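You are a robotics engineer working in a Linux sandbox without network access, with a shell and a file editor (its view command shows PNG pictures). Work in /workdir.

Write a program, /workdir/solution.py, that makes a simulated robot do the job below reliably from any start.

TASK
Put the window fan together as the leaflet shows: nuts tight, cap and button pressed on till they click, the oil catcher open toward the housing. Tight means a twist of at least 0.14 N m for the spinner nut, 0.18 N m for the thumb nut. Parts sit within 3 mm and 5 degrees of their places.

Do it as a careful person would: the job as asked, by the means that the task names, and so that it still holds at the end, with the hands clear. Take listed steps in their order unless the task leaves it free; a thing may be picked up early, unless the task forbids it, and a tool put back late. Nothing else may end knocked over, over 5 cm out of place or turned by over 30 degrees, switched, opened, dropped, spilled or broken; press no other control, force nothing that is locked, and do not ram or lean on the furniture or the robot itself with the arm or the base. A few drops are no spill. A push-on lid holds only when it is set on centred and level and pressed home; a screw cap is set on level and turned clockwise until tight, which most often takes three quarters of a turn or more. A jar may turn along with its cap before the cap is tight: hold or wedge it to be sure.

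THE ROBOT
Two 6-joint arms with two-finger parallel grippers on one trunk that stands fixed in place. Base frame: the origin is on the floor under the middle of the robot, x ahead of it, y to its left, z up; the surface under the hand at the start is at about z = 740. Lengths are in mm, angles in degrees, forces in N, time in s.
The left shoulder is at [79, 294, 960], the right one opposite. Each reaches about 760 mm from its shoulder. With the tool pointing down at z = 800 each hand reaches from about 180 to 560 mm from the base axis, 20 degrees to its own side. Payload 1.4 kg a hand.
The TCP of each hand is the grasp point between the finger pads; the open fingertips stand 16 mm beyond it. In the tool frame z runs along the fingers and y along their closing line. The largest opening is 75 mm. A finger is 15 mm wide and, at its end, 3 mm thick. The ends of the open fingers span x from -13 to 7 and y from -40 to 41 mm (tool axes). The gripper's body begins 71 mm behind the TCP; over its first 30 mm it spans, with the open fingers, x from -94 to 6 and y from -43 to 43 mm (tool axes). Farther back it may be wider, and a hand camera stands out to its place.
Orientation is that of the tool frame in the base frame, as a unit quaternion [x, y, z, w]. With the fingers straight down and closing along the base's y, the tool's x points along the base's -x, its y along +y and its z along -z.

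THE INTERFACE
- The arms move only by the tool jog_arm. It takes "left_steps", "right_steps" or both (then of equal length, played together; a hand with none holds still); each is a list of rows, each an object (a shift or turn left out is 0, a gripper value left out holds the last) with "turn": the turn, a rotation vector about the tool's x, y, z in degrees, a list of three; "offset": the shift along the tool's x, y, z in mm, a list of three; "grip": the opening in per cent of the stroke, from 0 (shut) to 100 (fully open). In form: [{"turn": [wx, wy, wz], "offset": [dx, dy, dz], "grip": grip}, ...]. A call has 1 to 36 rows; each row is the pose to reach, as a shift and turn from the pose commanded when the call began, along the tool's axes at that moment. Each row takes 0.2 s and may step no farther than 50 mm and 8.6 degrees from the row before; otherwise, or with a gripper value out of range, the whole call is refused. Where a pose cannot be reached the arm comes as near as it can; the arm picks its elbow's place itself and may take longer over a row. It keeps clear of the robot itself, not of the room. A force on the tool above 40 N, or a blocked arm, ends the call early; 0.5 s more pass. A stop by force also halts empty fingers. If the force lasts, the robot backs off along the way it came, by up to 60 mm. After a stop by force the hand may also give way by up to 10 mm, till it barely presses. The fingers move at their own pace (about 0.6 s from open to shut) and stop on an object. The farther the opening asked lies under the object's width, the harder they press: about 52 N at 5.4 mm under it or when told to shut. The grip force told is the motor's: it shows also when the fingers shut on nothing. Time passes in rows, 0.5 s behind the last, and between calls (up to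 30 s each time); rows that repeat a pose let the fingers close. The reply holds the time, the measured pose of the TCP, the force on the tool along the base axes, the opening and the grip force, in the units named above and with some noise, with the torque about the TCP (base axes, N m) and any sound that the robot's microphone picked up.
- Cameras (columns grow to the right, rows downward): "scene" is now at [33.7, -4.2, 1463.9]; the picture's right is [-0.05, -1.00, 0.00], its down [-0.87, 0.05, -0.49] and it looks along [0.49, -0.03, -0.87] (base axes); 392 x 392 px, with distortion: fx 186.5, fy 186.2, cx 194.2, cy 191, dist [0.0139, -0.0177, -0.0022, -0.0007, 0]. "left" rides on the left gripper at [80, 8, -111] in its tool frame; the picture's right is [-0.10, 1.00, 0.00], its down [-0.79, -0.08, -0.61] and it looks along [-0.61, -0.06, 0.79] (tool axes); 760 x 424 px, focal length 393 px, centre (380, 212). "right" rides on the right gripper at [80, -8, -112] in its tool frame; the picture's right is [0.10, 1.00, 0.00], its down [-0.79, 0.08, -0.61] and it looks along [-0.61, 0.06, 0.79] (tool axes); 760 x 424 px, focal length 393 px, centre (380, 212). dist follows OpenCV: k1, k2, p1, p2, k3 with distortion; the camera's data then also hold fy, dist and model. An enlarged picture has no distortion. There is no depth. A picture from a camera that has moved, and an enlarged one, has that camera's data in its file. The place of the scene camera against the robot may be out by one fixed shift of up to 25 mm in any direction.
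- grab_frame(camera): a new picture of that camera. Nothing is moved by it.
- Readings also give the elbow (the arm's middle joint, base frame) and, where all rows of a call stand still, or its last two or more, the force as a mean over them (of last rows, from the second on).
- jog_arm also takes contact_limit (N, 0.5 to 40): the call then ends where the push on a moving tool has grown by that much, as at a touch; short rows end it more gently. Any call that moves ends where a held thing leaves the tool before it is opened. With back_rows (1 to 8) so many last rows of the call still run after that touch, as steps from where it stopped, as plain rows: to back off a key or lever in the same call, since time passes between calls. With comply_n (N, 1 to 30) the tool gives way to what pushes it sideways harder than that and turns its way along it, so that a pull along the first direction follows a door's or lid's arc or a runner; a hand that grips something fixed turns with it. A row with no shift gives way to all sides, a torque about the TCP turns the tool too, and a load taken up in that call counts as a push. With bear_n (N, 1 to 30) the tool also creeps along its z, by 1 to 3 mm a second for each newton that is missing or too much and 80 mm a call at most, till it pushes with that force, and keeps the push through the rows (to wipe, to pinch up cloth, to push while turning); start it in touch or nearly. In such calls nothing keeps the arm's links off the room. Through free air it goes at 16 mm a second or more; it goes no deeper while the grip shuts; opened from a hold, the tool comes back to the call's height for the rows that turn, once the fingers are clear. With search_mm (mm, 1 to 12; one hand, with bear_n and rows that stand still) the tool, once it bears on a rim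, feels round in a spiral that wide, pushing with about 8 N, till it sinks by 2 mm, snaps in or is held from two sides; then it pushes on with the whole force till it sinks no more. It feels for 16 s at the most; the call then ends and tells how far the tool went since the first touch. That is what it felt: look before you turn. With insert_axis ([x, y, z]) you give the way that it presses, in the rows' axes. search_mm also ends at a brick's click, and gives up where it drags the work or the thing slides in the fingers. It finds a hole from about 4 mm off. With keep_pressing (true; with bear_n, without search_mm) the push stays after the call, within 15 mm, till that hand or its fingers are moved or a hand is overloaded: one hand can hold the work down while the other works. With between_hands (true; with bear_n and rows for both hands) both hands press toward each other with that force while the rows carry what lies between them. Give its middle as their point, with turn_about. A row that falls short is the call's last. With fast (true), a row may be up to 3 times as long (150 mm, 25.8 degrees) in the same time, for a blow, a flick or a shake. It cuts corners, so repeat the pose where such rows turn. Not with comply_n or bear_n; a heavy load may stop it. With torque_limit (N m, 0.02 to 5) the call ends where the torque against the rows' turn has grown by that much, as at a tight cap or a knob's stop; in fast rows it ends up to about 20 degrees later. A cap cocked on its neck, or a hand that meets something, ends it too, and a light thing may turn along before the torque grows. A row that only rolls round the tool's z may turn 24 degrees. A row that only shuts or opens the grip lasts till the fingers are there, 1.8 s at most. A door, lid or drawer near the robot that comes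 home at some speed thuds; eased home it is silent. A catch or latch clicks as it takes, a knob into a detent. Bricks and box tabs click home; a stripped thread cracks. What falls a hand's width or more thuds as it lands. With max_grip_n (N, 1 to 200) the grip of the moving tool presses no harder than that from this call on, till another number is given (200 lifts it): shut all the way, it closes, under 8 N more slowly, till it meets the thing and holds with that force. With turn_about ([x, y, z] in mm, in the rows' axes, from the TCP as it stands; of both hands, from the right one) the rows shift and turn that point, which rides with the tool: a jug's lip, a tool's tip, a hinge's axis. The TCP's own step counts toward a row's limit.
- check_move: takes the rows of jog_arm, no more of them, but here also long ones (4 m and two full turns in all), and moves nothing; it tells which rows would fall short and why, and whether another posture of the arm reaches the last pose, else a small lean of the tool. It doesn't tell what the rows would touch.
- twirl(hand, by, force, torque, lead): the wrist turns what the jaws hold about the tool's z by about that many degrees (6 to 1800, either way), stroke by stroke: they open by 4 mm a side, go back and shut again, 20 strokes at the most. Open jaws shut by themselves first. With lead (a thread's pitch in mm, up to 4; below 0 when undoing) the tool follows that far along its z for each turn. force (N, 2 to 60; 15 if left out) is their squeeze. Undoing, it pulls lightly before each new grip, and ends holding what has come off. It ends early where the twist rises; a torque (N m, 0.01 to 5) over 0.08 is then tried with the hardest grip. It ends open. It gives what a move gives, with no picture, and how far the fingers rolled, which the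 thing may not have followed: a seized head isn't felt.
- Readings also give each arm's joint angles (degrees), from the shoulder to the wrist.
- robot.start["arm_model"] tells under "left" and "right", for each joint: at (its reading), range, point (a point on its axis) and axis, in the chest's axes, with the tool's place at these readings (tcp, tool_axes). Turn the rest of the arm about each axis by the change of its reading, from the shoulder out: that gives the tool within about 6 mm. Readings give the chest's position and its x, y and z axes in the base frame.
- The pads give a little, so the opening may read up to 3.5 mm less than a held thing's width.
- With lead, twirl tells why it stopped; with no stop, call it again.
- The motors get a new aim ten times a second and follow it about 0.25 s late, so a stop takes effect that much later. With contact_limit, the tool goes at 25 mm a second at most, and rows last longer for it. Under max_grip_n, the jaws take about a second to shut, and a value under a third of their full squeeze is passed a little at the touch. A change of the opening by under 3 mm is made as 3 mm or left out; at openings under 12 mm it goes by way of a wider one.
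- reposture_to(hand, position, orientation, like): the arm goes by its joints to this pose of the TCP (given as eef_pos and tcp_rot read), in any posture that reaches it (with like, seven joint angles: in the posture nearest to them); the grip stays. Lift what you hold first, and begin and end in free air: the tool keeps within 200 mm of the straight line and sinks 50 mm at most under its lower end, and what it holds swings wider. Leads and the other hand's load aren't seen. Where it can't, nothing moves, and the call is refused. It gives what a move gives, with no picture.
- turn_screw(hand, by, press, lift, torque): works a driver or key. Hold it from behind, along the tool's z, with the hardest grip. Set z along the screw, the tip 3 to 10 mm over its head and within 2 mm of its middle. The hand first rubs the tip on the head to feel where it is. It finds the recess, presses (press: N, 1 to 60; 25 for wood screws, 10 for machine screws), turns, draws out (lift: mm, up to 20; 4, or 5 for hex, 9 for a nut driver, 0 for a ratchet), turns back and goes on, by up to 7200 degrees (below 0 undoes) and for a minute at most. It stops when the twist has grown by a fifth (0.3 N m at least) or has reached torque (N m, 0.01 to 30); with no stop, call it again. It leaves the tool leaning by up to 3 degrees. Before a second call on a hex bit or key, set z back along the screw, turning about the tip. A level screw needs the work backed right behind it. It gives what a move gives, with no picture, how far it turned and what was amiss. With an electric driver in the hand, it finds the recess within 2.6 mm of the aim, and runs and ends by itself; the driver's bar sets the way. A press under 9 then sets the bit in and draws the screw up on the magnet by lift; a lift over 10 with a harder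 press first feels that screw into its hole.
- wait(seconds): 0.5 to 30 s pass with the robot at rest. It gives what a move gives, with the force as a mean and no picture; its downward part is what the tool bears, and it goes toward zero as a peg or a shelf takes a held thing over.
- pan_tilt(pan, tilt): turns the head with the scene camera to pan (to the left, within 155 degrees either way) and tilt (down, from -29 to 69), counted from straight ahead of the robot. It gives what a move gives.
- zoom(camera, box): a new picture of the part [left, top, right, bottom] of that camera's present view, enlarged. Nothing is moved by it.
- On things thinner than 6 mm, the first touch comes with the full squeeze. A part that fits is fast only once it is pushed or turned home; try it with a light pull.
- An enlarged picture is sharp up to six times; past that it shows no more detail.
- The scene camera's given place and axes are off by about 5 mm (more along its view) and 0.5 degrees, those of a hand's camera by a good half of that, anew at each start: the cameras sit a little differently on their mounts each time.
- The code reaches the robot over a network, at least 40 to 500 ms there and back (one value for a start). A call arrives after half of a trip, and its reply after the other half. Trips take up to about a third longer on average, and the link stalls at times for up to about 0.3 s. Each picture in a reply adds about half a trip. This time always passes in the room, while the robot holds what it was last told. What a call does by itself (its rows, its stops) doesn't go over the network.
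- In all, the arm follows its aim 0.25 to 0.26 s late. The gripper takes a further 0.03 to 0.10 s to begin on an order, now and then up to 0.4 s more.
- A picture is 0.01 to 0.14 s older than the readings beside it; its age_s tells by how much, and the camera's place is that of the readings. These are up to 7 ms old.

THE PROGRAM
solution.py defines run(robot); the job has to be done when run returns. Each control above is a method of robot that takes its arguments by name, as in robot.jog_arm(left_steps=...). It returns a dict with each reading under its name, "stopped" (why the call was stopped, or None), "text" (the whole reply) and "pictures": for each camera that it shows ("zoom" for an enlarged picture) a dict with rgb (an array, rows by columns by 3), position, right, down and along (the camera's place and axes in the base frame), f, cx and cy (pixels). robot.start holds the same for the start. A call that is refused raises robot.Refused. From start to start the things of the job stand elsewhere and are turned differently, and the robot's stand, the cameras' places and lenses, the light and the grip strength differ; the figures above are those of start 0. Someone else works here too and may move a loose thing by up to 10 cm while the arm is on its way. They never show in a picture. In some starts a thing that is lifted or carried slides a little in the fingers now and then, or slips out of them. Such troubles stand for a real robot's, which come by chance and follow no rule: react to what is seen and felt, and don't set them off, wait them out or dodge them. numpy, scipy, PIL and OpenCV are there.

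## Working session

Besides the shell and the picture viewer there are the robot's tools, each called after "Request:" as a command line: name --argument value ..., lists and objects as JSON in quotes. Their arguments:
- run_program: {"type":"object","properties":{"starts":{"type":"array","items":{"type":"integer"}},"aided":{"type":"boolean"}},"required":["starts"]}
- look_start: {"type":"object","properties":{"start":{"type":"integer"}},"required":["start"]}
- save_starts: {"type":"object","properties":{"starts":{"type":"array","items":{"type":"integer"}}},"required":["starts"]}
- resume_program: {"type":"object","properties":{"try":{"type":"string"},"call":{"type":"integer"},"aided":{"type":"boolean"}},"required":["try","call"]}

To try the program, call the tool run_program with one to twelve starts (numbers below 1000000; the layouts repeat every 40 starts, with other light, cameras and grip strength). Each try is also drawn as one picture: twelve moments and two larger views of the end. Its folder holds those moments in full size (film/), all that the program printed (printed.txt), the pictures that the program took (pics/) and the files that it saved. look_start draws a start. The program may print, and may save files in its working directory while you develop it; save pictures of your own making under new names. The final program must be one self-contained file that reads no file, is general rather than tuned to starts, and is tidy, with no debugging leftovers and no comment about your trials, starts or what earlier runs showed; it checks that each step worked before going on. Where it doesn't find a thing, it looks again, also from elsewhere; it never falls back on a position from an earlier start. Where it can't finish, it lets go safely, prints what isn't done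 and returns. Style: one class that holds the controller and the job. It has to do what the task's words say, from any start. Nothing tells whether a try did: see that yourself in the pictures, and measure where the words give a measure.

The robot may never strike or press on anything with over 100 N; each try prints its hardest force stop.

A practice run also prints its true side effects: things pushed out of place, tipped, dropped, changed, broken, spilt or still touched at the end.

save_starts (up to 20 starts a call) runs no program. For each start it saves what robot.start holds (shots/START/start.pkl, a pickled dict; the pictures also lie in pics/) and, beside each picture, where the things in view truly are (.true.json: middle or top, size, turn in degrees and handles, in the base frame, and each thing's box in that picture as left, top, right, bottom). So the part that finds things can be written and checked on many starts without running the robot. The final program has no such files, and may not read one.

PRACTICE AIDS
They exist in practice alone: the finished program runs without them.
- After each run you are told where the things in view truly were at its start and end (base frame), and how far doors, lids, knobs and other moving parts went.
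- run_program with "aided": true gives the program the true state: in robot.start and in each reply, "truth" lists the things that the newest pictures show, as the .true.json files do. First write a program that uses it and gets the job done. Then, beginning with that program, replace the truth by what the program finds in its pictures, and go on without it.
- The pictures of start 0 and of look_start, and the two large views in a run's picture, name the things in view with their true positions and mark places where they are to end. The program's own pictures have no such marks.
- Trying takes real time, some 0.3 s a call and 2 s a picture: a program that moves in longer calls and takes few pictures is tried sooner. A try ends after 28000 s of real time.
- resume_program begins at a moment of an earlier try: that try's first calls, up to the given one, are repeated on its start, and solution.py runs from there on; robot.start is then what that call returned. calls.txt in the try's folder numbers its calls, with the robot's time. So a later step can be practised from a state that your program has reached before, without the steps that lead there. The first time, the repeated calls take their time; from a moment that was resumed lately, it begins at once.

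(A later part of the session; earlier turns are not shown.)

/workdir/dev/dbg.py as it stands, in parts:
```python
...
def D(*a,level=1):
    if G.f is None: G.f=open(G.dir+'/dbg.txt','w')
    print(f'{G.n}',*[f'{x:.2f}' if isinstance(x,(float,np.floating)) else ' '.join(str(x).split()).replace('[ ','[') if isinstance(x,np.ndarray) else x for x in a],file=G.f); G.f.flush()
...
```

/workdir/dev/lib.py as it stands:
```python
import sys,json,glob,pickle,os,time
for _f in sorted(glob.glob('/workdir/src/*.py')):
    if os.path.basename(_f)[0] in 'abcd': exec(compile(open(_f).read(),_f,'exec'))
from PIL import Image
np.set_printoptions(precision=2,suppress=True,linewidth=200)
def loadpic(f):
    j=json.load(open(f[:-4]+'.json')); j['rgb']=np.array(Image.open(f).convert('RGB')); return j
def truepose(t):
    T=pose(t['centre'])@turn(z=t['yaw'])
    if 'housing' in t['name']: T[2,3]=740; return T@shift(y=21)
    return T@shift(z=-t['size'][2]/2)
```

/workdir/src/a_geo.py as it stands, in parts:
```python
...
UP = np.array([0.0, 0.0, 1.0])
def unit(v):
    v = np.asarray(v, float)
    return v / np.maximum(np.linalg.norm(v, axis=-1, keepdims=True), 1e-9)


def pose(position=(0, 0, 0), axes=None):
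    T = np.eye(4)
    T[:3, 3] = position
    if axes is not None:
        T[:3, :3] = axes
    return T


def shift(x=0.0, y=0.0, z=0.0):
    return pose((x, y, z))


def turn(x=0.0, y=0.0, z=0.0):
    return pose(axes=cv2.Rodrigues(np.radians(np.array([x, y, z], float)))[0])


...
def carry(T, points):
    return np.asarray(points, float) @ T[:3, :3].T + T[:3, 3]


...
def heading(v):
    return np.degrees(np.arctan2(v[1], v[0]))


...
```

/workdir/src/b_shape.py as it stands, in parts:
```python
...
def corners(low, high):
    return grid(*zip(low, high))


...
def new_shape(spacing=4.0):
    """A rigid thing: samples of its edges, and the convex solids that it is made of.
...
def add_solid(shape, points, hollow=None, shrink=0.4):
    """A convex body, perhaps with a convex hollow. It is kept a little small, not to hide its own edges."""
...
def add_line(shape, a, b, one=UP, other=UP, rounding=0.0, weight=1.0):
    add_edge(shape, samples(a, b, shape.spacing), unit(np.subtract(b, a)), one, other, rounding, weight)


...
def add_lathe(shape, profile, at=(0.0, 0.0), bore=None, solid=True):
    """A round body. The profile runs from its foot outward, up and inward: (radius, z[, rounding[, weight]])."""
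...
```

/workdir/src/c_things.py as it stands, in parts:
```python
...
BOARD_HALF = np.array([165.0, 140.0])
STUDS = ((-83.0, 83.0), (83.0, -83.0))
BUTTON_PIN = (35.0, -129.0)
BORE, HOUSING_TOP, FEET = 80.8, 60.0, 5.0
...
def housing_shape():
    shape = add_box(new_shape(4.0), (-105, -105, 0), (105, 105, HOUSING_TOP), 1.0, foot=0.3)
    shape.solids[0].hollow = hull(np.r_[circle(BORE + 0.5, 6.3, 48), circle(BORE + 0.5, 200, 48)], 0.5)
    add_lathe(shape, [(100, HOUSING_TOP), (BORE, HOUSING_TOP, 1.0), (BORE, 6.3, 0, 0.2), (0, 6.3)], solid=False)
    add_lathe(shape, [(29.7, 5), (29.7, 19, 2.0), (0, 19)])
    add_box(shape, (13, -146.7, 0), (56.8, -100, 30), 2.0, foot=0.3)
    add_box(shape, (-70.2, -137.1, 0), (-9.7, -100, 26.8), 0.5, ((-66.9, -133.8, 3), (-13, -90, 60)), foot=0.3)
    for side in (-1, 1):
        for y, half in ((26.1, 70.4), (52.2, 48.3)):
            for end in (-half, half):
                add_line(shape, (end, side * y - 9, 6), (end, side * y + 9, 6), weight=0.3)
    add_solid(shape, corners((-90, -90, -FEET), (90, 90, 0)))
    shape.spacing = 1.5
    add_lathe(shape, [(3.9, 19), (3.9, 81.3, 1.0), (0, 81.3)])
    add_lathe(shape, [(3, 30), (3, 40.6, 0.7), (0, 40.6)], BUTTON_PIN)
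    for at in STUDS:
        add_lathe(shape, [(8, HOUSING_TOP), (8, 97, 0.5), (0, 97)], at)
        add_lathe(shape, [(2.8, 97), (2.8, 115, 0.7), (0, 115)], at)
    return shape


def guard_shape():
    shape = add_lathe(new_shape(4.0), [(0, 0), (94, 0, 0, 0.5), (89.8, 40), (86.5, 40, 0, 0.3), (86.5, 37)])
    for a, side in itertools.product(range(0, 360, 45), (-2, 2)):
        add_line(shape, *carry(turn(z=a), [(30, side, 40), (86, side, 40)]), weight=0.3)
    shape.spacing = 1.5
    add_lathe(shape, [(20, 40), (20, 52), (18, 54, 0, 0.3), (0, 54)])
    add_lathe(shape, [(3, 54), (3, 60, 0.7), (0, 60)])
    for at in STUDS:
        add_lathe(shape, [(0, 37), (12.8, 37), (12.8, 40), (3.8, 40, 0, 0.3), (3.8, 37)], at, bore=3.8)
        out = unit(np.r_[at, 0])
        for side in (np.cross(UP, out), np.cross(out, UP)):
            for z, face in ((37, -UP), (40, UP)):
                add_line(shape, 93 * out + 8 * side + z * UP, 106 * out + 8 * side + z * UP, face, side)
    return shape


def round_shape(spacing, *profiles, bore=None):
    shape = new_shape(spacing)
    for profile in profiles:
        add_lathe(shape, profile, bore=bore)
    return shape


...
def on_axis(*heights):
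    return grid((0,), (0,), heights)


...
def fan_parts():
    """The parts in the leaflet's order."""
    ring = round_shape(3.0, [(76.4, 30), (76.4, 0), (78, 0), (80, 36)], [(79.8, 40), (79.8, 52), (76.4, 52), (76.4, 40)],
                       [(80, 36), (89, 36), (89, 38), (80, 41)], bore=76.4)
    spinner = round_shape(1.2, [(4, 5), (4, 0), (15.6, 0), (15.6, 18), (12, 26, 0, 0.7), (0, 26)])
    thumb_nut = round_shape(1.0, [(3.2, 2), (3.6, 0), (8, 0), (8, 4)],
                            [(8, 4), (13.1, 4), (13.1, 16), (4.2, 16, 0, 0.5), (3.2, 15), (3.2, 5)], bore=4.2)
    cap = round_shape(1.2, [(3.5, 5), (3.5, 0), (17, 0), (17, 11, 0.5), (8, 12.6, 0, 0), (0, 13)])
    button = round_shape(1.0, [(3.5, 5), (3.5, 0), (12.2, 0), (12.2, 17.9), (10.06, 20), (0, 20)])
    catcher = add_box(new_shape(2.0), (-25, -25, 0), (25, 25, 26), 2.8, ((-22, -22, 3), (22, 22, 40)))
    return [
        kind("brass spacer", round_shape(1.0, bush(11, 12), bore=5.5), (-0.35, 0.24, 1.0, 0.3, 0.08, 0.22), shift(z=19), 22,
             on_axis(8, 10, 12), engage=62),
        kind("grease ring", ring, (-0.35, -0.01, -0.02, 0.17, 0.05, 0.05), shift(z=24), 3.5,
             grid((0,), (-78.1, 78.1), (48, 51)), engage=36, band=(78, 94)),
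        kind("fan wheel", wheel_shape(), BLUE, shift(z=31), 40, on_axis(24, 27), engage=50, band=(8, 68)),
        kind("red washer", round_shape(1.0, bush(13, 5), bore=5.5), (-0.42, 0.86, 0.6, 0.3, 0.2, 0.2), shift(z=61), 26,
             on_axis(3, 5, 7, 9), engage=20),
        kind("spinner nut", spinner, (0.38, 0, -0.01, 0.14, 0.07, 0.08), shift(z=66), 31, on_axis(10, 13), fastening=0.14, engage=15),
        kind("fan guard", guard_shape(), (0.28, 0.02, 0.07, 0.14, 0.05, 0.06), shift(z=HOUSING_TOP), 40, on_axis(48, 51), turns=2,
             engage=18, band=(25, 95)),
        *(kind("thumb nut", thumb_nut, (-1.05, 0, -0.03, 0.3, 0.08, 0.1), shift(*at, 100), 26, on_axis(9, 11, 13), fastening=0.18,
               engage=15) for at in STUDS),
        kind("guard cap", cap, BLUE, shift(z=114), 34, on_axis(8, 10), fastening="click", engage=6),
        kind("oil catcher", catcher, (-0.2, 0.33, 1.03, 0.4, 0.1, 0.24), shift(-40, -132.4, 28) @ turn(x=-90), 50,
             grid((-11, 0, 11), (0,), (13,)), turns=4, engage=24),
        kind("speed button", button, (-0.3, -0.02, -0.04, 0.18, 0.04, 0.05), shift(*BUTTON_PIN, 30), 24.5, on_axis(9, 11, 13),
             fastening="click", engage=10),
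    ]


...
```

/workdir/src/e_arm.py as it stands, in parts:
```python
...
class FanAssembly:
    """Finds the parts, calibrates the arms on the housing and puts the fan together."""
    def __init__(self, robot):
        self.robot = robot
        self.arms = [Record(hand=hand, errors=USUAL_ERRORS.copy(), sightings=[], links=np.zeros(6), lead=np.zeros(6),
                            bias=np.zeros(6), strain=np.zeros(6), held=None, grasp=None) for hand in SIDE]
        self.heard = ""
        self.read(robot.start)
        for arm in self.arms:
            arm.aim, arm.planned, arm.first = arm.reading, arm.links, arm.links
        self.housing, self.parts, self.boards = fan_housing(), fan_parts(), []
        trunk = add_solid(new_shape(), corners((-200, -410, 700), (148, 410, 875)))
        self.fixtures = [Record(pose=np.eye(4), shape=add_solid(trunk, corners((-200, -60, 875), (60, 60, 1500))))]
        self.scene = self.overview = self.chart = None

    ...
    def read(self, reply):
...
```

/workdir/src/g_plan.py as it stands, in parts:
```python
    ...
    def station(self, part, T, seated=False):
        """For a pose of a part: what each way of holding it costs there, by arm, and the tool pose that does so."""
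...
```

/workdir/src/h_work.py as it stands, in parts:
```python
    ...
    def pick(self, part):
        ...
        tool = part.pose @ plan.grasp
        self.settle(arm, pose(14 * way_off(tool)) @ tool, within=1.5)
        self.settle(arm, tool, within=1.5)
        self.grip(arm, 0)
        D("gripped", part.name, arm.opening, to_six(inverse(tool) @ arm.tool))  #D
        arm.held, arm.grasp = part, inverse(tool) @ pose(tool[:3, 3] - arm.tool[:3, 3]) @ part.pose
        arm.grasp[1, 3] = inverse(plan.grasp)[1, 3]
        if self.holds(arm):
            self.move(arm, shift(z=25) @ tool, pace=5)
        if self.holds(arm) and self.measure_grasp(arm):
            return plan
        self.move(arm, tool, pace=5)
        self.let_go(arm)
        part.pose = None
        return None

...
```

View /workdir/tmp/m.png

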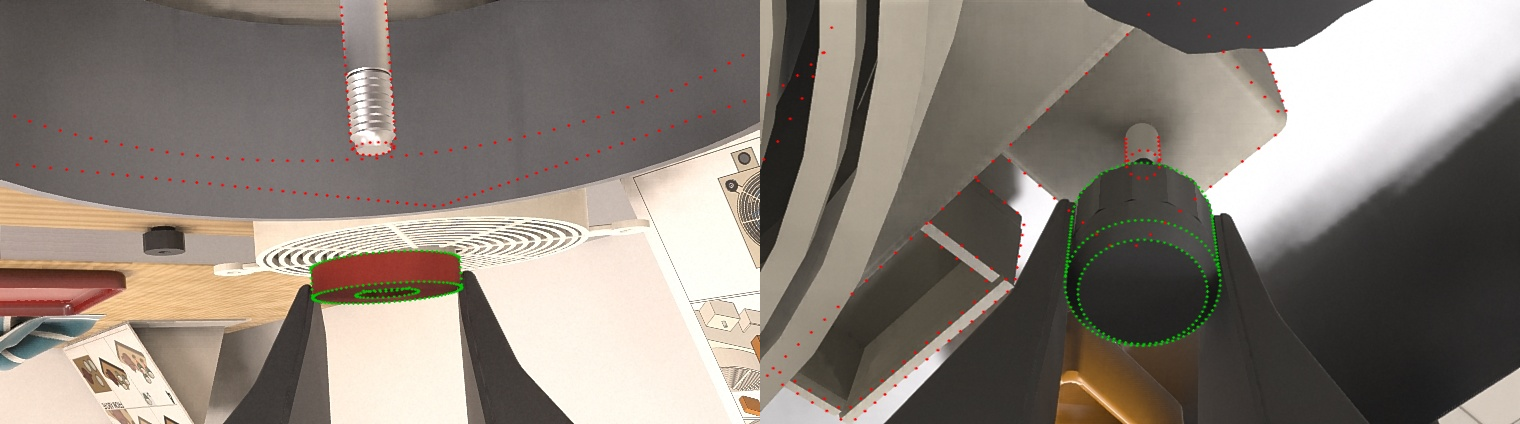

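```bash
cd /workdir && export OMP_NUM_THREADS=1 && python - <<'E'
import re
p='src/c_things.py'; s=open(p).read()
a=s.index('def guard_shape'); b=s.index('def round_shape')
s=s[:a]+'''def guard_shape():
    shape = add_lathe(new_shape(4.0), [(0, 0), (96.2, 0, 0, 0.5), (96.2, 40), (92.2, 40), (92.2, 37)])
    for a, side in itertools.product(range(0, 360, 45), (-2, 2)):
        add_line(shape, *carry(turn(z=a), [(30, side, 40), (88, side, 40)]), weight=0.3)
    shape.spacing = 1.2
    add_lathe(shape, [(20, 40), (20, 52, 0.5), (0, 52)])
    add_lathe(shape, [(3.9, 52), (3.9, 60, 0.7), (0, 60)])
    for at in STUDS:
        add_lathe(shape, [(0, 36), (12, 36), (12, 40), (4.3, 40), (4.3, 36)], at, bore=4.3)
        out = unit(np.r_[at, 0])
        for side in (np.cross(UP, out), np.cross(out, UP)):
            for z, face in ((36, -UP), (40, UP)):
                add_line(shape, 97 * out + 7.6 * side + z * UP, 107 * out + 7.6 * side + z * UP, face, side)
        add_solid(shape, carry(turn(z=heading(out)), corners((95, -7.6, 36), (110, 7.6, 40))))
    return shape


'''+s[b:]
s=s.replace('STUDS = ((-83.0, 83.0), (83.0, -83.0))','STUDS = ((-82.8, 82.8), (82.8, -82.8))')
s=s.replace('[(4, 5), (4, 0), (15.6, 0), (15.6, 18), (12, 26, 0, 0.7), (0, 26)]','[(4, 5), (4, 0), (15.6, 0), (15.6, 16), (11.2, 22, 0, 0.5), (0.5, 26, 0, 0), (0, 26)]')
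s=s.replace('(8, 97, 0.5), (0, 97)','(8, 98, 0.5), (0, 98)').replace('[(2.8, 97), (2.8, 115, 0.7), (0, 115)]','[(2.8, 98), (2.8, 114.4, 0.7), (0, 114.4)]')
for o,n in (('shift(z=19)','shift(z=20.5)'),('engage=62','engage=61'),('shift(z=24)','shift(z=25)'),('engage=36','engage=35'),('shift(z=31)','shift(z=32.5)'),('engage=50','engage=49'),('shift(z=61)','shift(z=62.5)'),('engage=20','engage=19'),('shift(z=66), 31, on_axis(10, 13), fastening=0.14, engage=15','shift(z=67.5), 31, on_axis(9, 11, 13), fastening=0.14, engage=14'),('shift(z=HOUSING_TOP), 40, on_axis(48, 51)','shift(z=62), 40, on_axis(48, 50)'),('engage=18','engage=16'),('shift(*at, 100)','shift(*at, 102)'),('engage=15) for','engage=12) for'),('shift(z=114)','shift(z=115)'),('engage=6)','engage=7)'),('shift(*BUTTON_PIN, 30)','shift(*BUTTON_PIN, 31)'),('engage=10)','engage=11)')):
    assert o in s,o; s=s.replace(o,n)
open(p,'w').write(s)
p='src/e_arm.py'; s=open(p).read()
s=s.replace('''trunk = add_solid(new_shape(), corners((-200, -410, 700), (148, 410, 875)))''','''trunk = add_solid(new_shape(), np.concatenate([corners((-200, -430, 700), (x, 430, z)) for x, z in ((175, 857), (154, 879))]))''')
open(p,'w').write(s)
E
cat tools/dry.py; cat > tools/d2.py <<'E'
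import sys,glob,pickle,time
g={}
exec(''.join(open(f).read() for f in sorted(glob.glob('/workdir/src/*.py')))+'\ndef D(*a,**k):pass\n')
np.set_printoptions(precision=1,suppress=True,linewidth=200)
st=pickle.load(open('/workdir/shots/0/start.pkl','rb'))
s=FanAssembly(Record(start=st))
for yaw,y in((-90,-140),(-90,-60),(-90,0),(-90,50),(90,-100),(90,0)):
  print(yaw,y)
  for x in (range(380,521,20) if yaw<0 else range(320,441,30)):
    s.housing.pose=shift(x,y,745)@turn(z=yaw); c=[]; t=time.time()
    for p in s.parts: p.pose=None
    for p in s.parts:
        if p.name not in('grease ring','fan wheel','red washer','fan guard'):
            C=s.station(p,s.housing.pose@p.seat,True).cost; w=np.unravel_index(C.argmin(),C.shape); ok=np.flatnonzero(np.isfinite(C).any((0,1,3,4)))*5-180
            if p.turns==4: ok=np.flatnonzero(np.isfinite(C[:,:,:36]).any((0,1,3,4)))*5-90,np.flatnonzero(np.isfinite(C[:,:,36:]).any((0,1,3,4)))*5-90; ok=max(ok,key=len)
            c.append(f'{p.name[-6:]} {C.min():4.1f} {"LR"[w[0]]}'+(f'{ok.min():3d}..{ok.max():2d}' if len(ok) else ' '*7))
        p.pose=s.housing.pose@p.seat
    print(' ',x,'|'.join(x[6:] for x in c),round(time.time()-t,1))
E
python tools/d2.py
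```

```text
# planner dry run on the true layouts
exec(open('/workdir/dev/lib.py').read())
exec(compile(''.join(open(f).read() for f in sorted(glob.glob('/workdir/src/[e-y]*.py'))),'cls','exec')); exec(open('/workdir/dev/dbg.py').read()); G.f=sys.stdout; G.dir='tmp'
def setup(st,hx=355):
    L=pickle.load(open(f'runs/008_start{st}/log.pkl','rb')); tr=[l for l in L if l[0]=='grab_frame'][0][2]['truth']
    s=FanAssembly(Record(start=L[3][2])); used=[]
    for p in s.parts:
        t=[t for t in tr if t['name']==p.name and not any(t is u for u in used)][0]; used.append(t)
        p.pose=pose(t['centre'])@turn(z=t['yaw'])@turn(x=(90-t['tilt']) if p.turns==4 else t['tilt'] if t['tilt']>80 else 0)@pose(-p.middle)
    w=s.parts[3].pose[:3,3]; bs=add_box(new_shape(6.0),(*-BOARD_HALF,0),(*BOARD_HALF,10),1.0)
    s.boards=[Record(shape=bs,pose=shift(w[0]-110,w[1]+105-k,740)) for k in (0,570)]
    s.housing.pose=shift(z=5)@truepose(tr[0]); s.housing.pose[:2,3]=hx,w[1]-180
    s.chart=Record(hues=np.zeros(CHART_SIZE+(3,)),eye=np.array([34,0,1464.]))
    return s
if __name__=='__main__':
  for st in map(int,sys.argv[2:]):
    s=setup(st,float(sys.argv[1])); print('==',st,s.housing.pose[:2,3]); G.f=open('/dev/null','w')
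    for p in s.parts:
        t0=time.time(); rec=[]; D=lambda *a,**k:rec.append(a); pl=s.plan(p); a=rec[0]
        print(f"{p.name.split()[-1][:4]} {a[2]:.0f}({a[6]:.0f},{a[8]:.0f}){'' if a[9] else 'R'}"+(f" {rec[1][1][0]}{rec[1][3]}" if pl else '')+(f' {time.time()-t0:.0f}s' if time.time()-t0>2 else ''),end=' | ')
    print()
-90 -140
  380   1.1 R-15..55|  2.3 R-35..55|  3.4 R  5..60|  2.3 R-55..55|  2.9 R-50..60|  inf L       |  5.3 L 10..50 2.8
  400   1.1 R-15..55|  2.4 R-30..55|  3.6 R 10..60|  2.4 R-50..55|  2.9 R-50..60|  inf L       |  2.9 R-45..60 2.7
  420   1.2 R-15..55|  2.4 R-25..55|  3.8 R 15..60|  2.4 R-45..60|  3.0 R-50..60|  2.9 L-20..-15|  2.7 R-55..60 2.4
  440   1.2 R-15..55|  2.5 R-20..55|  4.1 R 20..60|  2.4 R-45..60|  3.1 R-50..60|  3.7 L-25..-25|  2.8 R-55..60 2.3
  460   1.2 R-15..55|  2.7 R-15..55|  4.6 R 25..60|  2.5 R-30..60|  3.3 R-50..60|  3.0 L 35..60|  2.9 R-55..60 2.2
  480   1.3 R-15..55|  2.9 R -5..55|  5.3 R 30..60|  2.5 R-30..60|  3.5 R-50..60|  3.0 L 35..60|  3.0 R-55..60 1.9
  500   1.4 R-15..55|  3.0 R  0..55|  6.2 R 30..60|  2.6 R-20..60|  3.8 R-50..60|  3.0 L 35..60|  3.0 R-55..60 1.8
  520   1.6 R-15..55|  3.2 R  5..55|  7.1 R 35..60|  2.7 R-15..60|  4.0 R-50..60|  3.0 R 35..60|  3.1 R-55..60 1.6
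-90 -60
  380   1.2 R-15..55|  2.5 R-20..55|  4.0 R 10..60|  2.4 R-45..55|  3.0 R-50..60|  inf L       |  4.4 L 10..50 3.1
  400   1.2 R-15..55|  2.6 R-15..55|  4.2 R 15..60|  2.4 R-40..55|  3.2 R-50..60|  inf L       |  2.8 R-25..60 2.8
  420   1.2 R-15..55|  2.7 R-10..55|  4.6 L 20..60|  2.5 R-35..60|  3.3 R-50..60|  inf L       |  2.4 R-35..60 2.6
  440   1.3 R-15..55|  2.9 R -5..55|  5.2 L 20..60|  2.5 R-30..60|  3.5 R-50..60|  inf L       |  2.4 L-35..60 2.4
  460   1.4 R-15..55|  3.0 R  0..55|  5.7 L 25..60|  2.6 R-25..60|  3.7 R-50..60|  2.9 L 35..60|  2.5 L-40..60 2.2
  480   1.5 R-15..55|  3.2 R  5..55|  6.3 L 30..60|  2.7 R-25..60|  3.9 R-50..60|  2.9 L 35..60|  2.6 R-45..60 2.0
  500   1.7 R-15..55|  3.4 R 10..55|  7.1 L 35..60|  2.7 R-15..60|  4.2 R-50..60|  2.9 L 35..60|  2.7 R-50..60 1.7
  520   2.0 R-15..55|  3.6 R 15..55|  8.1 L 40..60|  2.9 R-10..60|  4.5 R-50..60|  2.9 R 35..60|  2.7 R-55..60 1.5
-90 0
  380   1.3 L-15..55|  2.7 R-10..55|  3.7 L  5..60|  2.5 R-40..60|  3.3 L-50..60|  inf L       |  4.4 L 10..50 3.0
  400   1.3 L-15..55|  2.9 L -5..55|  3.9 L  5..60|  2.5 R-35..60|  3.6 R-50..60|  inf L       |  2.8 R-25..60 2.8
  420   1.4 L-15..55|  3.0 L  0..55|  4.1 L 10..60|  2.6 R-30..60|  3.7 L-50..60|  inf L       |  2.2 L-35..60 2.7
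  440   1.5 L-15..55|  3.2 L  5..55|  4.5 L 15..60|  2.7 R-25..60|  3.9 L-50..60|  inf L       |  2.2 L-35..60 2.5
  460   1.7 R-15..55|  3.4 L 10..55|  4.7 L 20..60|  2.7 R-20..60|  4.2 L-50..60|  2.9 R 35..60|  2.3 L-40..60 2.3
  480   2.0 L-15..55|  3.6 L 15..55|  5.2 L 25..60|  2.8 R-15..60|  4.5 L-50..60|  2.9 R 35..60|  2.3 L-45..60 2.1
  500   2.2 L-15..55|  3.9 L 20..55|  6.0 L 30..60|  2.9 R-10..60|  4.7 L-50..60|  2.9 R 35..60|  2.4 L-50..60 1.9
  520   2.4 L-15..55|  4.4 L 20..55|  6.9 L 35..60|  3.0 R  0..60|  5.2 L-50..60|  2.9 L 35..60|  2.4 L-55..60 1.7
-90 50
  380   1.2 L-15..55|  2.5 L-15..55|  3.2 L -5..60|  2.6 R-30..60|  3.1 L-50..60|  inf L       |  4.6 L 10..50 3.2
  400   1.2 L-15..55|  2.6 L-10..55|  3.5 L  0..60|  2.7 R-25..60|  3.2 L-50..60|  inf L       |  2.9 L-35..60 3.0
  420   1.3 L-15..55|  2.7 L-10..55|  3.9 L  5..60|  2.7 R-20..60|  3.3 L-50..60|  3.0 R-20..-15|  2.1 R-40..60 2.9
  440   1.3 L-15..55|  2.9 L -5..55|  4.1 L 10..60|  2.8 R-15..60|  3.6 L-50..60|  inf L       |  2.2 R-40..60 2.7
  460   1.4 L-15..55|  3.1 L  0..55|  4.5 L 15..60|  2.9 R-10..60|  3.8 L-50..60|  3.0 R 35..60|  2.2 R-50..60 2.5
  480   1.6 L-15..55|  3.3 L  5..55|  4.7 L 20..60|  3.0 R -5..60|  4.0 L-50..60|  3.0 R 35..60|  2.3 R-50..60 2.3
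  500   1.8 L-15..55|  3.5 L 10..55|  5.3 L 25..60|  3.1 R  0..60|  4.3 L-50..60|  3.0 R 35..60|  2.3 R-55..60 2.0
  520   2.1 L-15..55|  3.8 L 15..55|  6.1 L 30..60|  3.3 R  5..60|  4.6 L-50..60|  3.0 L 35..60|  2.4 R-55..60 1.7
90 -100
  320   1.1 R-15..55|  2.3 R-40..55|  2.3 R-45..50|  3.1 R  0..60|  2.8 R-50..60|  1.1 R-10..10|  2.5 R-55..60 3.1
  350   1.1 R-15..55|  2.3 R-35..55|  2.3 R-55..50|  3.4 R  5..60|  2.9 R-50..60|  1.2 R -5..10|  2.8 R-55..60 2.8
  380   1.1 R-15..55|  2.4 R-25..55|  2.4 R-50..55|  3.6 R 10..60|  2.9 R-50..60|  1.3 R  0..10|  3.1 R-25..55 2.6
  410   1.2 R-15..55|  2.5 R-20..55|  2.4 R-45..55|  4.0 R 15..60|  3.0 R-50..60|  1.7 R  5..10|  3.9 R 15..50 2.3
  440   1.2 R-15..55|  2.7 R-15..55|  2.5 R-40..60|  4.6 R 25..60|  3.2 R-50..60|  inf L       |  inf L        1.8
90 0
  320   1.2 R-15..55|  2.5 L-20..55|  2.4 R-40..50|  2.8 L-15..60|  3.0 L-50..60|  1.2 R  0..10|  2.6 L-55..60 3.4
  350   1.2 L-15..55|  2.6 L-15..55|  2.4 R-35..50|  3.1 L -5..60|  3.1 R-50..60|  1.5 R  5..10|  3.0 L-55..60 3.1
  380   1.3 R-15..55|  2.7 L-10..55|  2.5 R-40..60|  3.7 L  5..60|  3.3 R-50..60|  1.9 R 10..10|  3.5 L-55..60 2.7
  410   1.3 R-15..55|  3.0 R  0..55|  2.6 R-30..60|  4.0 L 10..60|  3.7 R-50..60|  inf L       | 17.4 R 50..50 2.5
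  440   1.5 R-15..55|  3.2 R  5..55|  2.7 R-25..60|  4.5 L 15..60|  3.9 L-50..60|  inf L       |  inf L        2.2
```

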